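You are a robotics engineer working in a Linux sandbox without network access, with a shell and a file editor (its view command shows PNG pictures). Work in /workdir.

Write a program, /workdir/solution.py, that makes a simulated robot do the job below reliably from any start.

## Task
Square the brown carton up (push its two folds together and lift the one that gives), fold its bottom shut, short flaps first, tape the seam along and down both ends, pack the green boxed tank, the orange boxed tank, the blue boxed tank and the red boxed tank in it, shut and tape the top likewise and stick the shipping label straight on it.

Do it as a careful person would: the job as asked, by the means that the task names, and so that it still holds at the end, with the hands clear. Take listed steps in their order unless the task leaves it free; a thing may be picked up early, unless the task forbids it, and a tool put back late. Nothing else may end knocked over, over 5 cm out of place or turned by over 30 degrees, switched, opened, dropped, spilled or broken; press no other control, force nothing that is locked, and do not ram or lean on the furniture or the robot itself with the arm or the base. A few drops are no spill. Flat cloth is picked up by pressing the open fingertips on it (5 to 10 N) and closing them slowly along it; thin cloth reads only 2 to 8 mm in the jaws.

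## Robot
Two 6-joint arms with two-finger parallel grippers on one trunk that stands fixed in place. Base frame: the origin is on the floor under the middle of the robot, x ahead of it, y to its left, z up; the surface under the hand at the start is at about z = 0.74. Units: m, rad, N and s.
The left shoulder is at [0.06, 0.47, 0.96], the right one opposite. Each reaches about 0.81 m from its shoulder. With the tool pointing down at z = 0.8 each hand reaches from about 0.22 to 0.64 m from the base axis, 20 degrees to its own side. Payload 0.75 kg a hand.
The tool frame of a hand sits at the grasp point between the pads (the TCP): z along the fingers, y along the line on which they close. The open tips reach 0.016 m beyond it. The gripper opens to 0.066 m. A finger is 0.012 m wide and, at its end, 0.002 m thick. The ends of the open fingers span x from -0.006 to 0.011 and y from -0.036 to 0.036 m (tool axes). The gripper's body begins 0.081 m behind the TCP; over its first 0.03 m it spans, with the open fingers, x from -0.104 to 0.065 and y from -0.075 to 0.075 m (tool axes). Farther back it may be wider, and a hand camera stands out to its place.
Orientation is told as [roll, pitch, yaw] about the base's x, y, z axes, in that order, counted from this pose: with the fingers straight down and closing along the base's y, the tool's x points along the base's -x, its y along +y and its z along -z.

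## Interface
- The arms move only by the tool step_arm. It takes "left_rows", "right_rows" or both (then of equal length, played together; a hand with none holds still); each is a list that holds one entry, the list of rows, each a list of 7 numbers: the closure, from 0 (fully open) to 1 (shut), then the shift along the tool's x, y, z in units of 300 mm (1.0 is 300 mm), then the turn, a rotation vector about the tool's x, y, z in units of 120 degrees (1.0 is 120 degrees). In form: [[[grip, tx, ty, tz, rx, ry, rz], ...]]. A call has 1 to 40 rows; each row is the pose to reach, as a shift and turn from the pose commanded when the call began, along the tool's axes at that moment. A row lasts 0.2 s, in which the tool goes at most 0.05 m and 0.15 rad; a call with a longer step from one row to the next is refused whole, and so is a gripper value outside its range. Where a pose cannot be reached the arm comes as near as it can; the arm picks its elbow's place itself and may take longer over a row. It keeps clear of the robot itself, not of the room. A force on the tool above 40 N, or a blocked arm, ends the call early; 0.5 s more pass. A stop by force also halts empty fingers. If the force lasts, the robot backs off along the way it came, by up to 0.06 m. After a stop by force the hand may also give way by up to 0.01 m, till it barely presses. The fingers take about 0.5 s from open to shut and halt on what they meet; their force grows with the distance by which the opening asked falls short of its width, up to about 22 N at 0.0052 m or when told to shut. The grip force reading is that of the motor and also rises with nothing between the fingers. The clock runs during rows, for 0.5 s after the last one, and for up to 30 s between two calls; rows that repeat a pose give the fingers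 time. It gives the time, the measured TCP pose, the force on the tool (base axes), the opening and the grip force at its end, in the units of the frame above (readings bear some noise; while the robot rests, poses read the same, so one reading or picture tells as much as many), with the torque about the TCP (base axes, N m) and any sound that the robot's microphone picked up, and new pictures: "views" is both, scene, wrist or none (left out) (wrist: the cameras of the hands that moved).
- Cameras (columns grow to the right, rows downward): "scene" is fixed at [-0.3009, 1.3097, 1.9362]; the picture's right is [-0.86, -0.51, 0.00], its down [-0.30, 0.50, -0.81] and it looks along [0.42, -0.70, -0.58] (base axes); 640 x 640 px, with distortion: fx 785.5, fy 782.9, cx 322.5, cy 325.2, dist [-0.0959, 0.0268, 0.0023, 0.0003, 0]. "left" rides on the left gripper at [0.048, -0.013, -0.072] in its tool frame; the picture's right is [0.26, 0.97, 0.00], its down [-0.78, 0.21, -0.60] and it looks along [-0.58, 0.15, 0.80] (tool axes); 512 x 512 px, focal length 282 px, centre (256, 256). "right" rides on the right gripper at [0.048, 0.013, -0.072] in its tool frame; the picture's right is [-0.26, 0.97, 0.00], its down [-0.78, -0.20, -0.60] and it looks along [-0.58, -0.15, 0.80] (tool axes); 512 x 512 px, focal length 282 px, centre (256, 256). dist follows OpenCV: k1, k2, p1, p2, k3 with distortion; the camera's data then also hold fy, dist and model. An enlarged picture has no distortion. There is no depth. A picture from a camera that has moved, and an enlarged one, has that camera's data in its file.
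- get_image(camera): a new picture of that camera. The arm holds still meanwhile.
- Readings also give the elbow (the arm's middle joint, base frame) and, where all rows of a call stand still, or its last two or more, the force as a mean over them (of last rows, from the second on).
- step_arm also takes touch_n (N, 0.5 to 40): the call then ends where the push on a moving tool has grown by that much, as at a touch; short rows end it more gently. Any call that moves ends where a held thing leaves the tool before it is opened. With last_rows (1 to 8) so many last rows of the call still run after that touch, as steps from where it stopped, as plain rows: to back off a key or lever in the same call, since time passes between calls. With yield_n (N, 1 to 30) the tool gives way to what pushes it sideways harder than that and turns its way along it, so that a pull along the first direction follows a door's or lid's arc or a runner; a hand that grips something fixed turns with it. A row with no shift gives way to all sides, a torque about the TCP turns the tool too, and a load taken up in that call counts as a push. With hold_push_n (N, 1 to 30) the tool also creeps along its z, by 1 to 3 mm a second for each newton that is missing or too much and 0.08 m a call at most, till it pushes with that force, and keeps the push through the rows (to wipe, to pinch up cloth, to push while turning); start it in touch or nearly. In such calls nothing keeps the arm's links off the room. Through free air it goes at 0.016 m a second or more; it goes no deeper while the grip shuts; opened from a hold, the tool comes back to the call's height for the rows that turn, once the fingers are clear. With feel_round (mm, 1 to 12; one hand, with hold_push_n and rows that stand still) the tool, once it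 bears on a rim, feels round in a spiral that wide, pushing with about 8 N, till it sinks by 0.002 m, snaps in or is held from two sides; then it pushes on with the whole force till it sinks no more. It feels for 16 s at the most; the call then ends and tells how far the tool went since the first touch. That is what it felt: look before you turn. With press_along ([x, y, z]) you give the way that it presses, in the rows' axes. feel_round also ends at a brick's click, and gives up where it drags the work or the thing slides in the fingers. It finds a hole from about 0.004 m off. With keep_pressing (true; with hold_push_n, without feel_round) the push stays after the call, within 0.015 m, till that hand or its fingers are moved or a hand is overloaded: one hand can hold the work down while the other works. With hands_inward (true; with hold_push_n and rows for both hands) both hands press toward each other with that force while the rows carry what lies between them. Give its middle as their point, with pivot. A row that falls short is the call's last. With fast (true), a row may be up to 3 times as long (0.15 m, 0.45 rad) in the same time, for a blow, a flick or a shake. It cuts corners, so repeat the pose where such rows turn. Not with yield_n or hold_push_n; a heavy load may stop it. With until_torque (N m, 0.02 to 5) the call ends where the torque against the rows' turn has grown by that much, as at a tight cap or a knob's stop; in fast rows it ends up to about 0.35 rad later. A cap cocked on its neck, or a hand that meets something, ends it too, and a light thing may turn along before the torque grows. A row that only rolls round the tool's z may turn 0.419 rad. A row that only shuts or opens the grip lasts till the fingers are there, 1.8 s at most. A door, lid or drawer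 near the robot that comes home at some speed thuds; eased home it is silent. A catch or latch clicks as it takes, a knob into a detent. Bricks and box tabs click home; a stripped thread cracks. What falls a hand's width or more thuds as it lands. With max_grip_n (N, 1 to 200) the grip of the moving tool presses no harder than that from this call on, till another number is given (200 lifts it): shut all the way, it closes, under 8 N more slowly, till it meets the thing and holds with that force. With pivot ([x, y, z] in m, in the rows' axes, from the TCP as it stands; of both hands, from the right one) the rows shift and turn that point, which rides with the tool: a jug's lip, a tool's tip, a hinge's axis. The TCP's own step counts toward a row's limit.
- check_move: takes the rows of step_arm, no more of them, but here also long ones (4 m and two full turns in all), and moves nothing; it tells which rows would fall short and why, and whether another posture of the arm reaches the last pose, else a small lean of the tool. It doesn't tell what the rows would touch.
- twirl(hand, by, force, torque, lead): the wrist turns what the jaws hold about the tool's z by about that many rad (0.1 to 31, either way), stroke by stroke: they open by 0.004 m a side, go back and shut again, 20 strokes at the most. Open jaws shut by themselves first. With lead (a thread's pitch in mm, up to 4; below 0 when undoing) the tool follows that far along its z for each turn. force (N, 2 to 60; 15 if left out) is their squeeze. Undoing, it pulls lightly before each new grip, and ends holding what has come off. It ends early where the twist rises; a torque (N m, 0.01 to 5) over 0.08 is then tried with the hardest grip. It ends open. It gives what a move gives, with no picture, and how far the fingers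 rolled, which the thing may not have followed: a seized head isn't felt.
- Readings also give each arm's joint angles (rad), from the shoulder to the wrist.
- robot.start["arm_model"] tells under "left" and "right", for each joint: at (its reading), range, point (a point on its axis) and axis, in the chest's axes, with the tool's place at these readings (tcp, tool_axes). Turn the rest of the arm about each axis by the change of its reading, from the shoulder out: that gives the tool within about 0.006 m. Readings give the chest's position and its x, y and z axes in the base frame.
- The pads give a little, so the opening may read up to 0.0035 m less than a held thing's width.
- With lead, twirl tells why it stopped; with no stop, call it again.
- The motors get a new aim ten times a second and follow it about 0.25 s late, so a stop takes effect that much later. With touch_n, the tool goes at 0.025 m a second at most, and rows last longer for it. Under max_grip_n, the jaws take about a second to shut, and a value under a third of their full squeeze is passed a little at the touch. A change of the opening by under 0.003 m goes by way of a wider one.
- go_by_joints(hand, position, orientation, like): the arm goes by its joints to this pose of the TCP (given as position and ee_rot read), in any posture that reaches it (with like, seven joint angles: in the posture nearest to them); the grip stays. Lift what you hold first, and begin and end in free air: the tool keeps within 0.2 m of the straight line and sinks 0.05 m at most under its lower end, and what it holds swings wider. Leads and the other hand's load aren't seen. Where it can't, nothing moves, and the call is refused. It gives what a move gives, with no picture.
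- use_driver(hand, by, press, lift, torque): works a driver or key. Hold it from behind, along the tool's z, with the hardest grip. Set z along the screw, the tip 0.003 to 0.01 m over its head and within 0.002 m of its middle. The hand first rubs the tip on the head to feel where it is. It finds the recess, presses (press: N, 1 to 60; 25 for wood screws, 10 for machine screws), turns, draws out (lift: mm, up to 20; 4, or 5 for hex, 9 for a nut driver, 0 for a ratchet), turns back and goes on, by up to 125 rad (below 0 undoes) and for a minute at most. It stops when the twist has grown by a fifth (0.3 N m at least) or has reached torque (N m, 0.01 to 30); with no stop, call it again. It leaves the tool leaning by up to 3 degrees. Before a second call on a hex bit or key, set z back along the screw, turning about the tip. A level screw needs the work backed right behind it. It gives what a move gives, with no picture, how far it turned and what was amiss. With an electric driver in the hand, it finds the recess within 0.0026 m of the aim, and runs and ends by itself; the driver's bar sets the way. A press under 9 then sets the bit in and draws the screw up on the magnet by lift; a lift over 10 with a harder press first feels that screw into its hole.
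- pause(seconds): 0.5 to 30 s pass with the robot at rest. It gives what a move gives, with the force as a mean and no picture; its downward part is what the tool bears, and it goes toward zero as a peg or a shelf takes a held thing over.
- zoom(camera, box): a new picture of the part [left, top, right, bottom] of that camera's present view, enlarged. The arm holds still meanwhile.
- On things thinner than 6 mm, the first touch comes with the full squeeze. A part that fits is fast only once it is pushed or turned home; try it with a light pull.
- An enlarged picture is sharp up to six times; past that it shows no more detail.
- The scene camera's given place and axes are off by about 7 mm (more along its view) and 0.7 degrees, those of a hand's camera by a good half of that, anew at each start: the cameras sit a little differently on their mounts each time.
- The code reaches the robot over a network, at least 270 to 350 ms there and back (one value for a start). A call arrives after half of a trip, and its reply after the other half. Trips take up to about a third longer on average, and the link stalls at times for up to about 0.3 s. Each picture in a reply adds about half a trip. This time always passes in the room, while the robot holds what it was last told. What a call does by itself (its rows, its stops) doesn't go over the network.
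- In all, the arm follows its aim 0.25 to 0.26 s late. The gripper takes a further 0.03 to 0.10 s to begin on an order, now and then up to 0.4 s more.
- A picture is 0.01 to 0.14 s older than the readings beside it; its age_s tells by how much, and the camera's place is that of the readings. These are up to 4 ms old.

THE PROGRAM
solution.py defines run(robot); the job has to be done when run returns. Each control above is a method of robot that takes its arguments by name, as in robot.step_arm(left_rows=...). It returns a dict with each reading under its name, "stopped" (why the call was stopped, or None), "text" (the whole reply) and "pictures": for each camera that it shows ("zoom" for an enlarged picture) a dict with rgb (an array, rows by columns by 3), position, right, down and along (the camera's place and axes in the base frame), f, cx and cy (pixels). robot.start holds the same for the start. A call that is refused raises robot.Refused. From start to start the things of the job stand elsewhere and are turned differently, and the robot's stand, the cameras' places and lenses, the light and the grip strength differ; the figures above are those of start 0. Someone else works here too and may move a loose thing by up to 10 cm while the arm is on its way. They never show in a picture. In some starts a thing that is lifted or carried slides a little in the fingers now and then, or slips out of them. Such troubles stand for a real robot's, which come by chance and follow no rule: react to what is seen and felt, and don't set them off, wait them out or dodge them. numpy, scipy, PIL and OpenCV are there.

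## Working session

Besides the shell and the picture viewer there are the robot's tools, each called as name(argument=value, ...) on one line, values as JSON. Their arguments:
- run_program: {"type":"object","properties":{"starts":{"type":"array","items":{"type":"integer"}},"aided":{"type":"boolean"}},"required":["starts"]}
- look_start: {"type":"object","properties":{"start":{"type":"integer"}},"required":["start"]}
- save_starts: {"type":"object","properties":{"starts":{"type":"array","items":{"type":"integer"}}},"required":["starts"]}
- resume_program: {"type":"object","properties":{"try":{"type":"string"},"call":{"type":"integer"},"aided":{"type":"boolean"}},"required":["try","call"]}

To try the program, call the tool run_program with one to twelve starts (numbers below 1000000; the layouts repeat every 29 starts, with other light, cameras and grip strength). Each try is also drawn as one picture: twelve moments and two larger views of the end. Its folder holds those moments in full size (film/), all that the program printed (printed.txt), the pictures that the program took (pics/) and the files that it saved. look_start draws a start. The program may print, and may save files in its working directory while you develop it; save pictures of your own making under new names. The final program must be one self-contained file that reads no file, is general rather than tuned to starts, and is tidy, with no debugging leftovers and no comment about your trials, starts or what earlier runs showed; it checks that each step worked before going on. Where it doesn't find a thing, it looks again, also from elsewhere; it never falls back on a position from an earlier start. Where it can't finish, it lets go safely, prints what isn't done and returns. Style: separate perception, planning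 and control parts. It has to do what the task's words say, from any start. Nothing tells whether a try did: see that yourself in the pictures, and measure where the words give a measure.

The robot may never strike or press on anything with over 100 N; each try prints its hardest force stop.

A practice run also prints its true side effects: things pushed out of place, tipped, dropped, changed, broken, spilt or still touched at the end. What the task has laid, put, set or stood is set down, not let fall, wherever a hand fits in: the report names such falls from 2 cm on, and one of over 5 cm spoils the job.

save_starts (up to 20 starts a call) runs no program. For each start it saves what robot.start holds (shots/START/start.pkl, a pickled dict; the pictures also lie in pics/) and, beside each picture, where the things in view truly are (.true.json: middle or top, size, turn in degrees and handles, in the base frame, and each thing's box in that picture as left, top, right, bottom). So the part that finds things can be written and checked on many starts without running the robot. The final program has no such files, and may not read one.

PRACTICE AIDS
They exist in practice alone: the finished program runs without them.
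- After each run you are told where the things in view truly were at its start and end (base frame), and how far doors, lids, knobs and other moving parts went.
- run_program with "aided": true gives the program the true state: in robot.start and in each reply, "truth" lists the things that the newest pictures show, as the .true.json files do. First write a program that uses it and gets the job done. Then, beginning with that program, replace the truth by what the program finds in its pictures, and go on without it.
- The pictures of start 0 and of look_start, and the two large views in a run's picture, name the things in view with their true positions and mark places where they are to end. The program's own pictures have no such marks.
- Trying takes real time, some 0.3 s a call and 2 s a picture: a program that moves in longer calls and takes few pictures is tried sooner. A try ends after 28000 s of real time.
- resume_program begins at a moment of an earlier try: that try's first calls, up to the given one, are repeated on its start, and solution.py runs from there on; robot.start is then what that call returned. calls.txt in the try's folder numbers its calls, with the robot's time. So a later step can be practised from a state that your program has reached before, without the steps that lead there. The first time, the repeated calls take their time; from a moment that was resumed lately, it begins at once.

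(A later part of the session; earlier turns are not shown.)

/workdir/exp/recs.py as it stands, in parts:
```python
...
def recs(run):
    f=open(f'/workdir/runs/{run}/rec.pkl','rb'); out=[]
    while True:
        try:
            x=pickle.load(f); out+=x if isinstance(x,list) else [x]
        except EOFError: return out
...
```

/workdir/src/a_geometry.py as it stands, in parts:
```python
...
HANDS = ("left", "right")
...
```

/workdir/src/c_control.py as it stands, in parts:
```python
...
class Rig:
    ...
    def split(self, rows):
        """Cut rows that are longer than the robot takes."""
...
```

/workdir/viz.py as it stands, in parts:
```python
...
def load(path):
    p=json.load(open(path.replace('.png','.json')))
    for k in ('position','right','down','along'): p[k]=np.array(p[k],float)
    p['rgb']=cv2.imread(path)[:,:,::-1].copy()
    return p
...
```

run_program(starts=[0,1,2,3,4,5,6,8], aided=true)

```text
start 0: the program ran to its end; ended at 84 s after 41 calls; force stops 0; side effects: none; picture: runs/052_start0/film.png
truly, at the start (base frame, m): brown carton middle [0.44, 0.07, 0.742], turned -90.0 degrees; boxed tank middle [0.35, 0.275, 0.761], turned 3.0 degrees; brown carton inside top [0.395, 0.07, 0.823], turned -90.0 degrees; boxed tank middle [0.32, 0.394, 0.761], turned 75.0 degrees; boxed tank middle [0.482, 0.33, 0.761], turned 173.0 degrees; boxed tank middle [0.459, 0.461, 0.761], turned 29.0 degrees; shipping label middle [0.555, -0.45, 0.815], turned -90.0 degrees; brown carton back bottom flap middle [0.349, -0.09, 0.751], turned to 0.0 degrees (shut 90.0, open 0.0); brown carton front bottom flap middle [0.349, 0.07, 0.742], turned to 0.0 degrees (shut 90.0, open 0.0); brown carton left bottom flap middle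 [0.353, 0.115, 0.748], turned to 0.0 degrees (shut 90.0, open 0.0); brown carton back wall middle [0.44, -0.09, 0.751], turned to 178.0 degrees (shut 90.0, open 0.0); brown carton left wall middle [0.44, 0.115, 0.748], turned to 2.0 degrees (shut 90.0, open 0.0); brown carton back top flap middle [0.531, -0.09, 0.751], turned to 0.0 degrees (shut 90.0, open 0.0); brown carton front top flap middle [0.531, 0.07, 0.742], turned to 0.0 degrees (shut 90.0, open 0.0); brown carton left top flap middle [0.527, 0.115, 0.748], turned to 0.0 degrees (shut 90.0, open 0.0); spray mask middle [0.375, 0.62, 0.754], turned -89.0 degrees
truly, at the end (base frame, m): brown carton middle [0.44, 0.07, 0.742], turned -90.0 degrees; boxed tank middle [0.35, 0.275, 0.761], turned 3.0 degrees; brown carton inside top [0.395, 0.07, 0.823], turned -90.0 degrees; boxed tank middle [0.32, 0.394, 0.761], turned 75.0 degrees; boxed tank middle [0.482, 0.33, 0.761], turned 173.0 degrees; boxed tank middle [0.459, 0.461, 0.761], turned 29.0 degrees; shipping label middle [0.555, -0.45, 0.815], turned -90.0 degrees; spray mask middle [0.375, 0.62, 0.754], turned -89.0 degrees; spray mask middle [0.445, 0.62, 0.754], turned -88.0 degrees; spray mask middle [0.515, 0.62, 0.754], turned -92.0 degrees; label feeder middle [0.581, -0.45, 0.777], turned -90.0 degrees; green t-shirt middle [0.251, -0.755, 0.778], its own corners (two of the hem, then the upper outer ends) [[0.281, -0.777, 0.745], [0.223, -0.767, 0.745], [0.156, -0.786, 0.745], [0.301, -0.711, 0.745]], the middle of its top edge [0.216, -0.75, 0.804], 18% lying open; red tape gun middle [0.459, -0.316, 0.769], turned 2.0 degrees; shirt basket middle [0.24, -0.76, 0.77], turned 0.0 degrees
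truly, parts that move: brown carton back bottom flap turns from 90 (shut) to 0 (open) degrees: 0 at the start, 0 to 0 on the way, 0 at the end; brown carton front bottom flap turns from 90 (shut) to 0 (open) degrees: 0 at the start, 0 to 0 on the way, 0 at the end; brown carton left bottom flap turns from 90 (shut) to 0 (open) degrees: 0 at the start, 0 to 0 on the way, 0 at the end; brown carton back wall turns from 90 (shut) to 0 (open) degrees: 178 at the start, 178 to 178 on the way, 178 at the end; brown carton left wall turns from 90 (shut) to 0 (open) degrees: 2 at the start, 2 to 2 on the way, 2 at the end; brown carton back top flap turns from 90 (shut) to 0 (open) degrees: 0 at the start, 0 to 0 on the way, 0 at the end; brown carton front top flap turns from 90 (shut) to 0 (open) degrees: 0 at the start, 0 to 0 on the way, 0 at the end; brown carton left top flap turns from 90 (shut) to 0 (open) degrees: 0 at the start, 0 to 0 on the way, 0 at the end

start 1: the program ran to its end; ended at 85 s after 41 calls; force stops 0; side effects: none; picture: runs/052_start1/film.png
truly, at the start (base frame, m): brown carton middle [0.43, 0.015, 0.742], turned -75.0 degrees; boxed tank middle [0.417, 0.205, 0.761], turned 3.0 degrees; brown carton inside top [0.387, 0.004, 0.823], turned -75.0 degrees; boxed tank middle [0.393, 0.326, 0.761], turned 123.0 degrees; boxed tank middle [0.58, 0.212, 0.761], turned -79.0 degrees; boxed tank middle [0.534, 0.356, 0.761], turned 113.0 degrees; shipping label middle [0.602, -0.51, 0.815], turned -105.0 degrees; brown carton front bottom flap middle [0.342, -0.009, 0.742], turned to 0.0 degrees (shut 90.0, open 0.0); brown carton back bottom flap middle [0.384, -0.163, 0.751], turned to 0.0 degrees (shut 90.0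, open 0.0); brown carton left bottom flap middle [0.334, 0.036, 0.748], turned to 0.0 degrees (shut 90.0, open 0.0); brown carton back wall middle [0.472, -0.139, 0.751], turned to 178.0 degrees (shut 90.0, open 0.0); brown carton left wall middle [0.418, 0.059, 0.748], turned to 2.0 degrees (shut 90.0, open 0.0); brown carton front top flap middle [0.518, 0.039, 0.742], turned to 0.0 degrees (shut 90.0, open 0.0); brown carton left top flap middle [0.502, 0.082, 0.748], turned to 0.0 degrees (shut 90.0, open 0.0); brown carton back top flap middle [0.56, -0.115, 0.751], turned to 0.0 degrees (shut 90.0, open 0.0); leaflet middle [0.734, 0.21, 0.873], turned -90.0 degrees
truly, at the end (base frame, m): brown carton middle [0.43, 0.015, 0.742], turned -75.0 degrees; boxed tank middle [0.417, 0.205, 0.761], turned 3.0 degrees; brown carton inside top [0.387, 0.004, 0.823], turned -75.0 degrees; boxed tank middle [0.393, 0.326, 0.761], turned 123.0 degrees; boxed tank middle [0.58, 0.212, 0.761], turned -79.0 degrees; boxed tank middle [0.534, 0.356, 0.761], turned 113.0 degrees; shipping label middle [0.602, -0.51, 0.815], turned -105.0 degrees; spray mask middle [0.425, 0.57, 0.754], turned -89.0 degrees; spray mask middle [0.495, 0.57, 0.754], turned -88.0 degrees; spray mask middle [0.565, 0.57, 0.754], turned -92.0 degrees; spacer sleeve middle [0.409, 0.775, 0.764], turned 90.0 degrees; label feeder middle [0.627, -0.517, 0.777], turned -105.0 degrees; green t-shirt middle [0.301, -0.805, 0.778], its own corners (two of the hem, then the upper outer ends) [[0.331, -0.827, 0.745], [0.273, -0.817, 0.745], [0.206, -0.836, 0.745], [0.351, -0.761, 0.745]], the middle of its top edge [0.266, -0.8, 0.804], 18% lying open
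truly, parts that move: brown carton front bottom flap turns from 90 (shut) to 0 (open) degrees: 0 at the start, 0 to 0 on the way, 0 at the end; brown carton back bottom flap turns from 90 (shut) to 0 (open) degrees: 0 at the start, 0 to 0 on the way, 0 at the end; brown carton left bottom flap turns from 90 (shut) to 0 (open) degrees: 0 at the start, 0 to 0 on the way, 0 at the end; brown carton back wall turns from 90 (shut) to 0 (open) degrees: 178 at the start, 178 to 178 on the way, 178 at the end; brown carton left wall turns from 90 (shut) to 0 (open) degrees: 2 at the start, 2 to 2 on the way, 2 at the end; brown carton front top flap turns from 90 (shut) to 0 (open) degrees: 0 at the start, 0 to 0 on the way, 0 at the end; brown carton left top flap turns from 90 (shut) to 0 (open) degrees: 0 at the start, 0 to 0 on the way, 0 at the end; brown carton back top flap turns from 90 (shut) to 0 (open) degrees: 0 at the start, 0 to 0 on the way, 0 at the end

start 2: the program ran to its end; ended at 85 s after 41 calls; force stops 0; side effects: none; picture: runs/052_start2/film.png
truly, at the start (base frame, m): brown carton middle [0.462, 0.034, 0.742], turned -101.0 degrees; boxed tank middle [0.369, 0.257, 0.761], turned -93.0 degrees; brown carton inside top [0.419, 0.043, 0.823], turned -101.0 degrees; boxed tank middle [0.403, 0.398, 0.761], turned -126.0 degrees; boxed tank middle [0.48, 0.229, 0.761], turned -20.0 degrees; boxed tank middle [0.527, 0.382, 0.761], turned 98.0 degrees; shipping label middle [0.596, -0.482, 0.815], turned -89.0 degrees; brown carton back bottom flap middle [0.343, -0.105, 0.751], turned to 0.0 degrees (shut 90.0, open 0.0); brown carton front bottom flap middle [0.373, 0.052, 0.742], turned to 0.0 degrees (shut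 90.0, open 0.0); brown carton left bottom flap middle [0.385, 0.095, 0.748], turned to 0.0 degrees (shut 90.0, open 0.0); brown carton back wall middle [0.432, -0.123, 0.751], turned to 178.0 degrees (shut 90.0, open 0.0); brown carton left wall middle [0.471, 0.079, 0.748], turned to 2.0 degrees (shut 90.0, open 0.0); brown carton back top flap middle [0.522, -0.14, 0.751], turned to 0.0 degrees (shut 90.0, open 0.0); brown carton front top flap middle [0.552, 0.017, 0.742], turned to 0.0 degrees (shut 90.0, open 0.0); brown carton left top flap middle [0.557, 0.062, 0.748], turned to 0.0 degrees (shut 90.0, open 0.0)
truly, at the end (base frame, m): brown carton middle [0.462, 0.034, 0.742], turned -101.0 degrees; boxed tank middle [0.369, 0.257, 0.761], turned -93.0 degrees; brown carton inside top [0.419, 0.043, 0.823], turned -101.0 degrees; boxed tank middle [0.403, 0.398, 0.761], turned -126.0 degrees; boxed tank middle [0.48, 0.229, 0.761], turned -20.0 degrees; boxed tank middle [0.527, 0.382, 0.761], turned 98.0 degrees; shipping label middle [0.596, -0.482, 0.815], turned -89.0 degrees; spray mask middle [0.425, 0.62, 0.754], turned -89.0 degrees; spray mask middle [0.495, 0.62, 0.754], turned -88.0 degrees; green t-shirt middle [0.301, -0.755, 0.778], its own corners (two of the hem, then the upper outer ends) [[0.331, -0.777, 0.745], [0.273, -0.767, 0.745], [0.206, -0.786, 0.745], [0.351, -0.711, 0.745]], the middle of its top edge [0.266, -0.75, 0.804], 18% lying open; shirt basket middle [0.29, -0.76, 0.77], turned 0.0 degrees; spray mask middle [0.565, 0.62, 0.754], turned -92.0 degrees; label feeder middle [0.622, -0.481, 0.777], turned -89.0 degrees
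truly, parts that move: brown carton back bottom flap turns from 90 (shut) to 0 (open) degrees: 0 at the start, 0 to 0 on the way, 0 at the end; brown carton front bottom flap turns from 90 (shut) to 0 (open) degrees: 0 at the start, 0 to 0 on the way, 0 at the end; brown carton left bottom flap turns from 90 (shut) to 0 (open) degrees: 0 at the start, 0 to 0 on the way, 0 at the end; brown carton back wall turns from 90 (shut) to 0 (open) degrees: 178 at the start, 178 to 178 on the way, 178 at the end; brown carton left wall turns from 90 (shut) to 0 (open) degrees: 2 at the start, 2 to 2 on the way, 2 at the end; brown carton back top flap turns from 90 (shut) to 0 (open) degrees: 0 at the start, 0 to 0 on the way, 0 at the end; brown carton front top flap turns from 90 (shut) to 0 (open) degrees: 0 at the start, 0 to 0 on the way, 0 at the end; brown carton left top flap turns from 90 (shut) to 0 (open) degrees: 0 at the start, 0 to 0 on the way, 0 at the end

start 3: the program ran to its end; ended at 87 s after 41 calls; force stops 0; side effects: none; picture: runs/052_start3/film.png
truly, at the start (base frame, m): brown carton middle [0.441, 0.073, 0.742], turned -78.0 degrees; boxed tank middle [0.407, 0.259, 0.761], turned 3.0 degrees; boxed tank middle [0.392, 0.397, 0.761], turned -83.0 degrees; boxed tank middle [0.561, 0.28, 0.761], turned 2.0 degrees; boxed tank middle [0.502, 0.407, 0.761], turned -58.0 degrees; shipping label middle [0.721, -0.443, 0.815], turned -100.0 degrees; brown carton front bottom flap middle [0.352, 0.054, 0.742], turned to 0.0 degrees (shut 90.0, open 0.0); brown carton back bottom flap middle [0.385, -0.102, 0.751], turned to 0.0 degrees (shut 90.0, open 0.0); brown carton left bottom flap middle [0.346, 0.099, 0.748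], turned to 0.0 degrees (shut 90.0, open 0.0); brown carton back wall middle [0.474, -0.083, 0.751], turned to 178.0 degrees (shut 90.0, open 0.0); brown carton left wall middle [0.432, 0.117, 0.748], turned to 2.0 degrees (shut 90.0, open 0.0); brown carton front top flap middle [0.531, 0.092, 0.742], turned to 0.0 degrees (shut 90.0, open 0.0); brown carton back top flap middle [0.564, -0.064, 0.751], turned to 0.0 degrees (shut 90.0, open 0.0); brown carton left top flap middle [0.517, 0.136, 0.748], turned to 0.0 degrees (shut 90.0, open 0.0); spray mask middle [0.425, 0.62, 0.754], turned -89.0 degrees; spray mask middle [0.495, 0.62, 0.754], turned -88.0 degrees
truly, at the end (base frame, m): brown carton middle [0.441, 0.073, 0.742], turned -78.0 degrees; boxed tank middle [0.407, 0.259, 0.761], turned 3.0 degrees; brown carton inside top [0.398, 0.064, 0.823], turned -78.0 degrees; boxed tank middle [0.392, 0.397, 0.761], turned -83.0 degrees; boxed tank middle [0.561, 0.28, 0.761], turned 2.0 degrees; boxed tank middle [0.502, 0.407, 0.761], turned -58.0 degrees; shipping label middle [0.721, -0.443, 0.815], turned -100.0 degrees; spray mask middle [0.425, 0.62, 0.754], turned -89.0 degrees; spray mask middle [0.495, 0.62, 0.754], turned -88.0 degrees; green t-shirt middle [0.301, -0.755, 0.778], its own corners (two of the hem, then the upper outer ends) [[0.331, -0.777, 0.745], [0.273, -0.767, 0.745], [0.206, -0.786, 0.745], [0.351, -0.711, 0.745]], the middle of its top edge [0.266, -0.75, 0.804], 18% lying open; shirt basket middle [0.29, -0.76, 0.77], turned 0.0 degrees; spray mask middle [0.565, 0.62, 0.754], turned -92.0 degrees
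truly, parts that move: brown carton front bottom flap turns from 90 (shut) to 0 (open) degrees: 0 at the start, 0 to 0 on the way, 0 at the end; brown carton back bottom flap turns from 90 (shut) to 0 (open) degrees: 0 at the start, 0 to 0 on the way, 0 at the end; brown carton left bottom flap turns from 90 (shut) to 0 (open) degrees: 0 at the start, 0 to 0 on the way, 0 at the end; brown carton back wall turns from 90 (shut) to 0 (open) degrees: 178 at the start, 178 to 178 on the way, 178 at the end; brown carton left wall turns from 90 (shut) to 0 (open) degrees: 2 at the start, 2 to 2 on the way, 2 at the end; brown carton front top flap turns from 90 (shut) to 0 (open) degrees: 0 at the start, 0 to 0 on the way, 0 at the end; brown carton back top flap turns from 90 (shut) to 0 (open) degrees: 0 at the start, 0 to 0 on the way, 0 at the end; brown carton left top flap turns from 90 (shut) to 0 (open) degrees: 0 at the start, 0 to 0 on the way, 0 at the end

start 4: the program ran to its end; ended at 85 s after 41 calls; force stops 0; side effects: none; picture: runs/052_start4/film.png
truly, at the start (base frame, m): brown carton middle [0.49, -0.03, 0.742], turned -90.0 degrees; boxed tank middle [0.482, 0.366, 0.761], turned 4.0 degrees; brown carton inside top [0.445, -0.03, 0.823], turned -90.0 degrees; boxed tank middle [0.368, 0.331, 0.761], turned 84.0 degrees; boxed tank middle [0.437, 0.182, 0.761], turned -2.0 degrees; boxed tank middle [0.547, 0.27, 0.761], turned 2.0 degrees; shipping label middle [0.605, -0.55, 0.815], turned -90.0 degrees; brown carton front bottom flap middle [0.399, -0.03, 0.742], turned to 0.0 degrees (shut 90.0, open 0.0); brown carton left bottom flap middle [0.403, 0.015, 0.748], turned to 0.0 degrees (shut 90.0, open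 0.0); brown carton back bottom flap middle [0.399, -0.19, 0.751], turned to 0.0 degrees (shut 90.0, open 0.0); brown carton left wall middle [0.49, 0.015, 0.748], turned to 2.0 degrees (shut 90.0, open 0.0); brown carton right bottom flap middle [0.403, -0.235, 0.745], turned to -0.0 degrees (shut 90.0, open 0.0); brown carton back wall middle [0.49, -0.19, 0.751], turned to 178.0 degrees (shut 90.0, open 0.0); brown carton right wall middle [0.49, -0.235, 0.745], turned to 2.0 degrees (shut 90.0, open 0.0); brown carton left top flap middle [0.577, 0.015, 0.748], turned to 0.0 degrees (shut 90.0, open 0.0); brown carton front top flap middle [0.581, -0.03, 0.742], turned to 0.0 degrees (shut 90.0, open 0.0)
truly, at the end (base frame, m): boxed tank middle [0.482, 0.366, 0.761], turned 4.0 degrees; boxed tank middle [0.368, 0.331, 0.761], turned 84.0 degrees; boxed tank middle [0.437, 0.182, 0.761], turned -2.0 degrees; boxed tank middle [0.547, 0.27, 0.761], turned 2.0 degrees; shipping label middle [0.605, -0.55, 0.815], turned -90.0 degrees; spray mask middle [0.425, 0.52, 0.754], turned -89.0 degrees; spray mask middle [0.495, 0.52, 0.754], turned -88.0 degrees; red tape gun middle [0.509, -0.416, 0.769], turned 2.0 degrees; spacer sleeve middle [0.409, 0.725, 0.764], turned 90.0 degrees; spray mask middle [0.565, 0.52, 0.754], turned -92.0 degrees
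truly, parts that move: brown carton front bottom flap turns from 90 (shut) to 0 (open) degrees: 0 at the start, 0 to 0 on the way, 0 at the end; brown carton left bottom flap turns from 90 (shut) to 0 (open) degrees: 0 at the start, 0 to 0 on the way, 0 at the end; brown carton back bottom flap turns from 90 (shut) to 0 (open) degrees: 0 at the start, 0 to 0 on the way, 0 at the end; brown carton left wall turns from 90 (shut) to 0 (open) degrees: 2 at the start, 2 to 2 on the way, 2 at the end; brown carton right bottom flap turns from 90 (shut) to 0 (open) degrees: -0 at the start, -0 to -0 on the way, -0 at the end; brown carton back wall turns from 90 (shut) to 0 (open) degrees: 178 at the start, 178 to 178 on the way, 178 at the end; brown carton right wall turns from 90 (shut) to 0 (open) degrees: 2 at the start, 2 to 2 on the way, 2 at the end; brown carton left top flap turns from 90 (shut) to 0 (open) degrees: 0 at the start, 0 to 0 on the way, 0 at the end

start 5: the program ran to its end; ended at 84 s after 41 calls; force stops 0; side effects: none; picture: runs/052_start5/film.png
truly, at the start (base frame, m): brown carton middle [0.362, 0.092, 0.742], turned -88.0 degrees; boxed tank middle [0.36, 0.294, 0.761], turned -15.0 degrees; brown carton inside top [0.317, 0.09, 0.823], turned -88.0 degrees; boxed tank middle [0.354, 0.436, 0.761], turned 13.0 degrees; boxed tank middle [0.508, 0.273, 0.761], turned -9.0 degrees; boxed tank middle [0.491, 0.422, 0.761], turned 113.0 degrees; shipping label middle [0.473, -0.457, 0.815], turned -103.0 degrees; brown carton back bottom flap middle [0.277, -0.071, 0.751], turned to 0.0 degrees (shut 90.0, open 0.0); brown carton back wall middle [0.369, -0.067, 0.751], turned to 178.0 degrees (shut 90.0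, open 0.0); brown carton left wall middle [0.36, 0.137, 0.748], turned to 2.0 degrees (shut 90.0, open 0.0); brown carton left bottom flap middle [0.273, 0.134, 0.748], turned to 0.0 degrees (shut 90.0, open 0.0); brown carton front bottom flap middle [0.271, 0.088, 0.742], turned to 0.0 degrees (shut 90.0, open 0.0); brown carton left top flap middle [0.447, 0.141, 0.748], turned to 0.0 degrees (shut 90.0, open 0.0); brown carton back top flap middle [0.46, -0.064, 0.751], turned to 0.0 degrees (shut 90.0, open 0.0); brown carton front top flap middle [0.453, 0.096, 0.742], turned to 0.0 degrees (shut 90.0, open 0.0); leaflet middle [0.684, 0.26, 0.873], turned -90.0 degrees
truly, at the end (base frame, m): brown carton middle [0.362, 0.092, 0.742], turned -88.0 degrees; boxed tank middle [0.36, 0.294, 0.761], turned -15.0 degrees; brown carton inside top [0.317, 0.09, 0.823], turned -88.0 degrees; boxed tank middle [0.354, 0.436, 0.761], turned 13.0 degrees; boxed tank middle [0.508, 0.273, 0.761], turned -9.0 degrees; boxed tank middle [0.491, 0.422, 0.761], turned 113.0 degrees; shipping label middle [0.473, -0.457, 0.815], turned -103.0 degrees; label feeder middle [0.498, -0.463, 0.777], turned -103.0 degrees; spray mask middle [0.375, 0.62, 0.754], turned -89.0 degrees; spray mask middle [0.445, 0.62, 0.754], turned -88.0 degrees; green t-shirt middle [0.251, -0.755, 0.778], its own corners (two of the hem, then the upper outer ends) [[0.281, -0.777, 0.745], [0.223, -0.767, 0.745], [0.156, -0.786, 0.745], [0.301, -0.711, 0.745]], the middle of its top edge [0.216, -0.75, 0.804], 18% lying open; spray mask middle [0.515, 0.62, 0.754], turned -92.0 degrees; shirt basket middle [0.24, -0.76, 0.77], turned 0.0 degrees
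truly, parts that move: brown carton back bottom flap turns from 90 (shut) to 0 (open) degrees: 0 at the start, 0 to 0 on the way, 0 at the end; brown carton back wall turns from 90 (shut) to 0 (open) degrees: 178 at the start, 178 to 178 on the way, 178 at the end; brown carton left wall turns from 90 (shut) to 0 (open) degrees: 2 at the start, 2 to 2 on the way, 2 at the end; brown carton left bottom flap turns from 90 (shut) to 0 (open) degrees: 0 at the start, 0 to 0 on the way, 0 at the end; brown carton front bottom flap turns from 90 (shut) to 0 (open) degrees: 0 at the start, 0 to 0 on the way, 0 at the end; brown carton left top flap turns from 90 (shut) to 0 (open) degrees: 0 at the start, 0 to 0 on the way, 0 at the end; brown carton back top flap turns from 90 (shut) to 0 (open) degrees: 0 at the start, 0 to 0 on the way, 0 at the end; brown carton front top flap turns from 90 (shut) to 0 (open) degrees: 0 at the start, 0 to 0 on the way, 0 at the end

start 6: the program ran to its end; ended at 85 s after 41 calls; force stops 0; side effects: none; picture: runs/052_start6/film.png
truly, at the start (base frame, m): brown carton middle [0.49, 0.07, 0.742], turned -90.0 degrees; boxed tank middle [0.374, 0.346, 0.761], turned -15.0 degrees; brown carton inside top [0.445, 0.07, 0.823], turned -90.0 degrees; boxed tank middle [0.493, 0.45, 0.761], turned -168.0 degrees; boxed tank middle [0.52, 0.259, 0.761], turned -34.0 degrees; boxed tank middle [0.547, 0.37, 0.761], turned 2.0 degrees; shipping label middle [0.605, -0.45, 0.815], turned -90.0 degrees; brown carton back bottom flap middle [0.399, -0.09, 0.751], turned to 0.0 degrees (shut 90.0, open 0.0); brown carton right bottom flap middle [0.403, -0.135, 0.745], turned to -0.0 degrees (shut 90.0, open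 0.0); brown carton front bottom flap middle [0.399, 0.07, 0.742], turned to 0.0 degrees (shut 90.0, open 0.0); brown carton left bottom flap middle [0.403, 0.115, 0.748], turned to 0.0 degrees (shut 90.0, open 0.0); spray mask middle [0.425, 0.62, 0.754], turned -89.0 degrees; spray mask middle [0.495, 0.62, 0.754], turned -88.0 degrees; brown carton back wall middle [0.49, -0.09, 0.751], turned to 178.0 degrees (shut 90.0, open 0.0); spray mask middle [0.565, 0.62, 0.754], turned -92.0 degrees; brown carton left wall middle [0.49, 0.115, 0.748], turned to 2.0 degrees (shut 90.0, open 0.0)
truly, at the end (base frame, m): brown carton middle [0.49, 0.07, 0.742], turned -90.0 degrees; boxed tank middle [0.374, 0.346, 0.761], turned -15.0 degrees; brown carton inside top [0.445, 0.07, 0.823], turned -90.0 degrees; boxed tank middle [0.493, 0.45, 0.761], turned -168.0 degrees; boxed tank middle [0.52, 0.259, 0.761], turned -34.0 degrees; boxed tank middle [0.547, 0.37, 0.761], turned 2.0 degrees; shipping label middle [0.605, -0.45, 0.815], turned -90.0 degrees; spray mask middle [0.425, 0.62, 0.754], turned -89.0 degrees; spray mask middle [0.495, 0.62, 0.754], turned -88.0 degrees; green t-shirt middle [0.301, -0.755, 0.778], its own corners (two of the hem, then the upper outer ends) [[0.331, -0.777, 0.745], [0.273, -0.767, 0.745], [0.206, -0.786, 0.745], [0.351, -0.711, 0.745]], the middle of its top edge [0.266, -0.75, 0.804], 18% lying open; shirt basket middle [0.29, -0.76, 0.77], turned 0.0 degrees; spray mask middle [0.565, 0.62, 0.754], turned -92.0 degrees
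truly, parts that move: brown carton back bottom flap turns from 90 (shut) to 0 (open) degrees: 0 at the start, 0 to 0 on the way, 0 at the end; brown carton right bottom flap turns from 90 (shut) to 0 (open) degrees: -0 at the start, -0 to -0 on the way, -0 at the end; brown carton front bottom flap turns from 90 (shut) to 0 (open) degrees: 0 at the start, 0 to 0 on the way, 0 at the end; brown carton left bottom flap turns from 90 (shut) to 0 (open) degrees: 0 at the start, 0 to 0 on the way, 0 at the end; brown carton back wall turns from 90 (shut) to 0 (open) degrees: 178 at the start, 178 to 178 on the way, 178 at the end; brown carton left wall turns from 90 (shut) to 0 (open) degrees: 2 at the start, 2 to 2 on the way, 2 at the end; brown carton left top flap turns from 90 (shut) to 0 (open) degrees: 0 at the start, 0 to 0 on the way, 0 at the end; brown carton front top flap turns from 90 (shut) to 0 (open) degrees: 0 at the start, 0 to 0 on the way, 0 at the end

start 8: the program ran to its end; ended at 84 s after 41 calls; force stops 0; side effects: none; picture: runs/052_start8/film.png
truly, at the start (base frame, m): brown carton middle [0.447, 0.01, 0.742], turned -87.0 degrees; boxed tank middle [0.431, 0.225, 0.761], turned 111.0 degrees; brown carton inside top [0.402, 0.007, 0.823], turned -87.0 degrees; boxed tank middle [0.407, 0.37, 0.761], turned 93.0 degrees; boxed tank middle [0.564, 0.234, 0.761], turned 20.0 degrees; boxed tank middle [0.511, 0.363, 0.761], turned -92.0 degrees; shipping label middle [0.677, -0.507, 0.815], turned -104.0 degrees; brown carton back bottom flap middle [0.364, -0.155, 0.751], turned to 0.0 degrees (shut 90.0, open 0.0); brown carton back wall middle [0.455, -0.15, 0.751], turned to 178.0 degrees (shut 90.0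, open 0.0); brown carton front bottom flap middle [0.355, 0.004, 0.742], turned to 0.0 degrees (shut 90.0, open 0.0); brown carton left bottom flap middle [0.357, 0.05, 0.748], turned to 0.0 degrees (shut 90.0, open 0.0); brown carton left wall middle [0.444, 0.055, 0.748], turned to 2.0 degrees (shut 90.0, open 0.0); brown carton back top flap middle [0.547, -0.145, 0.751], turned to 0.0 degrees (shut 90.0, open 0.0); brown carton left top flap middle [0.531, 0.059, 0.748], turned to 0.0 degrees (shut 90.0, open 0.0); brown carton front top flap middle [0.538, 0.015, 0.742], turned to 0.0 degrees (shut 90.0, open 0.0); spray mask middle [0.475, 0.57, 0.754], turned -89.0 degrees
truly, at the end (base frame, m): brown carton middle [0.447, 0.01, 0.742], turned -87.0 degrees; boxed tank middle [0.431, 0.225, 0.761], turned 111.0 degrees; brown carton inside top [0.402, 0.007, 0.823], turned -87.0 degrees; boxed tank middle [0.407, 0.37, 0.761], turned 93.0 degrees; boxed tank middle [0.564, 0.234, 0.761], turned 20.0 degrees; boxed tank middle [0.511, 0.363, 0.761], turned -92.0 degrees; shipping label middle [0.677, -0.507, 0.815], turned -104.0 degrees; spray mask middle [0.475, 0.57, 0.754], turned -89.0 degrees; spray mask middle [0.545, 0.57, 0.754], turned -88.0 degrees; green t-shirt middle [0.351, -0.804, 0.778], its own corners (two of the hem, then the upper outer ends) [[0.381, -0.827, 0.745], [0.323, -0.817, 0.745], [0.257, -0.836, 0.745], [0.402, -0.761, 0.745]], the middle of its top edge [0.316, -0.8, 0.804], 18% lying open
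truly, parts that move: brown carton back bottom flap turns from 90 (shut) to 0 (open) degrees: 0 at the start, 0 to 0 on the way, 0 at the end; brown carton back wall turns from 90 (shut) to 0 (open) degrees: 178 at the start, 178 to 178 on the way, 178 at the end; brown carton front bottom flap turns from 90 (shut) to 0 (open) degrees: 0 at the start, 0 to 0 on the way, 0 at the end; brown carton left bottom flap turns from 90 (shut) to 0 (open) degrees: 0 at the start, 0 to 0 on the way, 0 at the end; brown carton left wall turns from 90 (shut) to 0 (open) degrees: 2 at the start, 2 to 2 on the way, 2 at the end; brown carton back top flap turns from 90 (shut) to 0 (open) degrees: 0 at the start, 0 to 0 on the way, 0 at the end; brown carton left top flap turns from 90 (shut) to 0 (open) degrees: 0 at the start, 0 to 0 on the way, 0 at the end; brown carton front top flap turns from 90 (shut) to 0 (open) degrees: 0 at the start, 0 to 0 on the way, 0 at the end
```

```bash
cd /workdir; cat runs/052*/log.txt; cat >> exp/recs.py <<'E'
import glob,json
def metas(run):
    f=open(f'/workdir/runs/{run}/meta.pkl','rb'); out=[]
    files=sorted((p for p in glob.glob(f'/workdir/runs/{run}/pics/*.png') if '/000_' not in p and p.endswith(('left.png','right.png'))),key=lambda p:int(p.split('/')[-1].split('_')[0]))
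    while True:
        try: m=pickle.load(f)
        except EOFError: return out
        while np.abs(json.load(open(files[0][:-3]+'json'))['position']-m['position']).max()>1e-4: files.pop(0)
        m['file']=files.pop(0); out.append(m)
def rgb(m): return cv2.imread(m['file'])[:,:,::-1].copy()
def sheet(ims,cols,size=None,name='/tmp/m.png'):
    ims=[cv2.resize(np.ascontiguousarray(i[:,:,::-1]),(size,size),interpolation=cv2.INTER_AREA) if size else i[:,:,::-1] for i in ims]
    while len(ims)%cols: ims.append(0*ims[0])
    cv2.imwrite(name,np.vstack([np.hstack(ims[i:i+cols]) for i in range(0,len(ims),cols)]))
E
python3 - <<'E'
import sys; sys.path.insert(0,'exp')
from recs import *
sheet([rgb(m) for m in metas('052_start2')],6,250)
R=recs('052_start2'); print(R[-1]['wall']-R[0]['wall'])
E
```

```text
143.07145810127258
```

View /tmp/m.png

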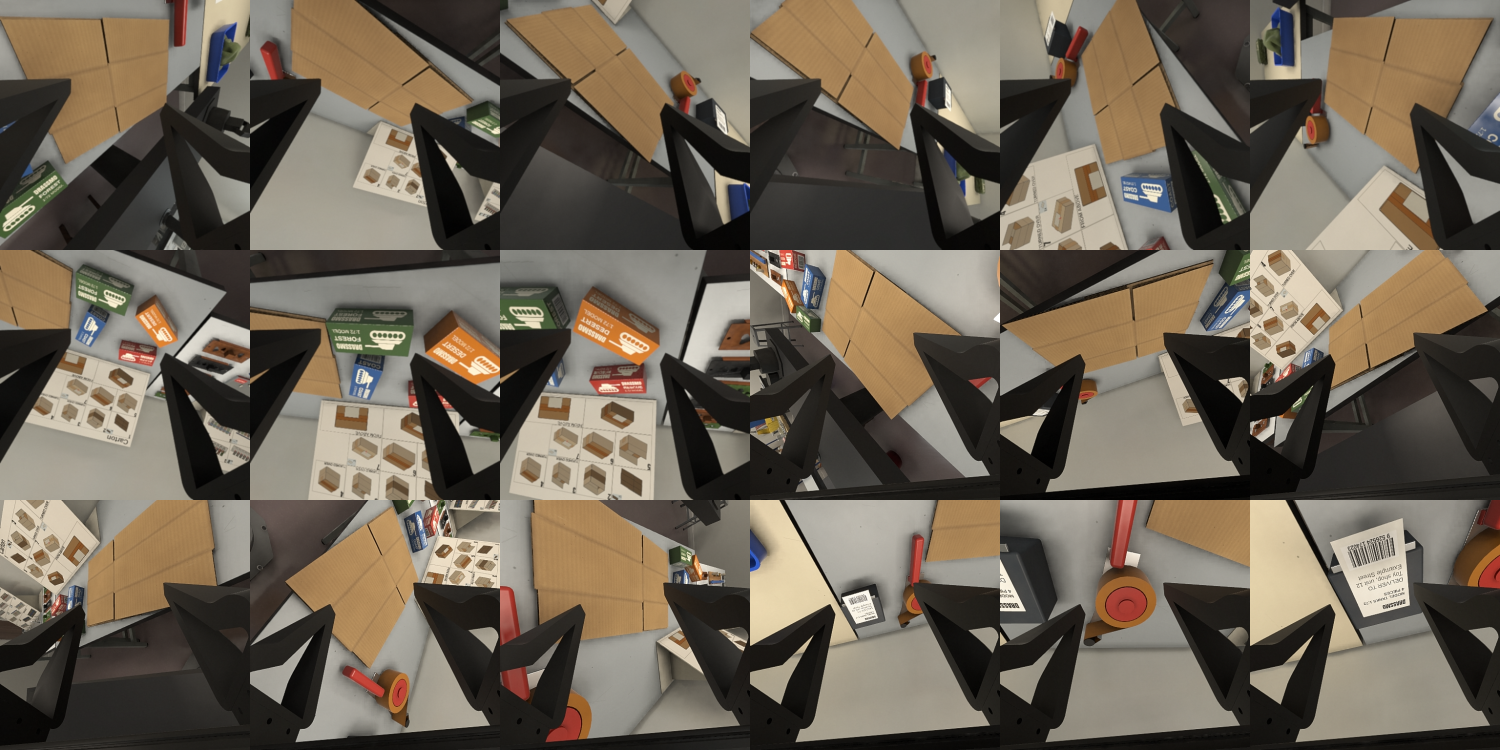

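```bash
cd /workdir && cat > /tmp/col.py <<'E'
import sys; sys.path.insert(0,'exp')
from recs import *
ims=[]
for s in(0,1,2,3,4,5,6,8):
    M=metas(f'052_start{s}'); o=[]
    for h in HANDS:
        A=np.vstack([cv2.resize(rgb(m),(128,128),interpolation=cv2.INTER_AREA) for m in M if m['h']==h and m['tag']=='cal']).astype(np.float32); hsv=cv2.cvtColor(A,cv2.COLOR_RGB2HSV)
        k=(abs(hsv[...,0]-32)<15)&(hsv[...,1]>.28)&(hsv[...,2]>80); k=cv2.erode(k.astype(np.uint8),np.ones((5,5)))>0
        t=(cv2.dilate(k.astype(np.uint8),np.ones((15,15)))>0)&(hsv[...,1]<.22)&(hsv[...,2]>90)
        o+=[np.median(A[k],0).astype(int),np.percentile(hsv[k][:,1],[2,98]).round(2),np.percentile(hsv[k][:,0],[2,98]).round(),np.median(A[t],0).astype(int),'|']
    print(s,*o)
    ims+=[rgb(M[i])[:340] for i in(6,7,16,17)]
ims=[cv2.resize(i,(375,249),interpolation=cv2.INTER_AREA) for i in ims]
sheet(ims[:8]+ims[12:16]+ims[20:24]+ims[28:],4)
E
python3 /tmp/col.py
```

```text
0 [187 162 123] [0.33 0.44] [33. 38.] [170 181 189] | [185 163 124] [0.31 0.35] [38. 40.] [166 182 192] |
1 [138 118  88] [0.34 0.38] [34. 37.] [132 141 149] | [142 117  85] [0.38 0.42] [32. 35.] [129 133 139] |
2 [156 122  81] [0.47 0.5 ] [32. 34.] [145 145 138] | [170 133  86] [0.48 0.5 ] [32. 34.] [156 154 144] |
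3 [165 135  99] [0.38 0.42] [31. 34.] [152 155 161] | [175 141 100] [0.41 0.44] [31. 33.] [157 159 161] |
4 [156 134  96] [0.37 0.46] [35. 39.] [148 158 161] | [168 144 105] [0.36 0.39] [36. 38.] [155 166 172] |
5 [202 166 117] [0.41 0.48] [33. 35.] [190 194 192] | [199 167 119] [0.38 0.42] [35. 37.] [185 192 191] |
6 [163 131  87] [0.45 0.52] [32. 36.] [153 154 147] | [145 116  77] [0.45 0.49] [33. 36.] [131 133 128] |
8 [139 112  76] [0.43 0.47] [33. 37.] [141 145 141] | [136 111  77] [0.42 0.45] [34. 37.] [133 139 138] |
```

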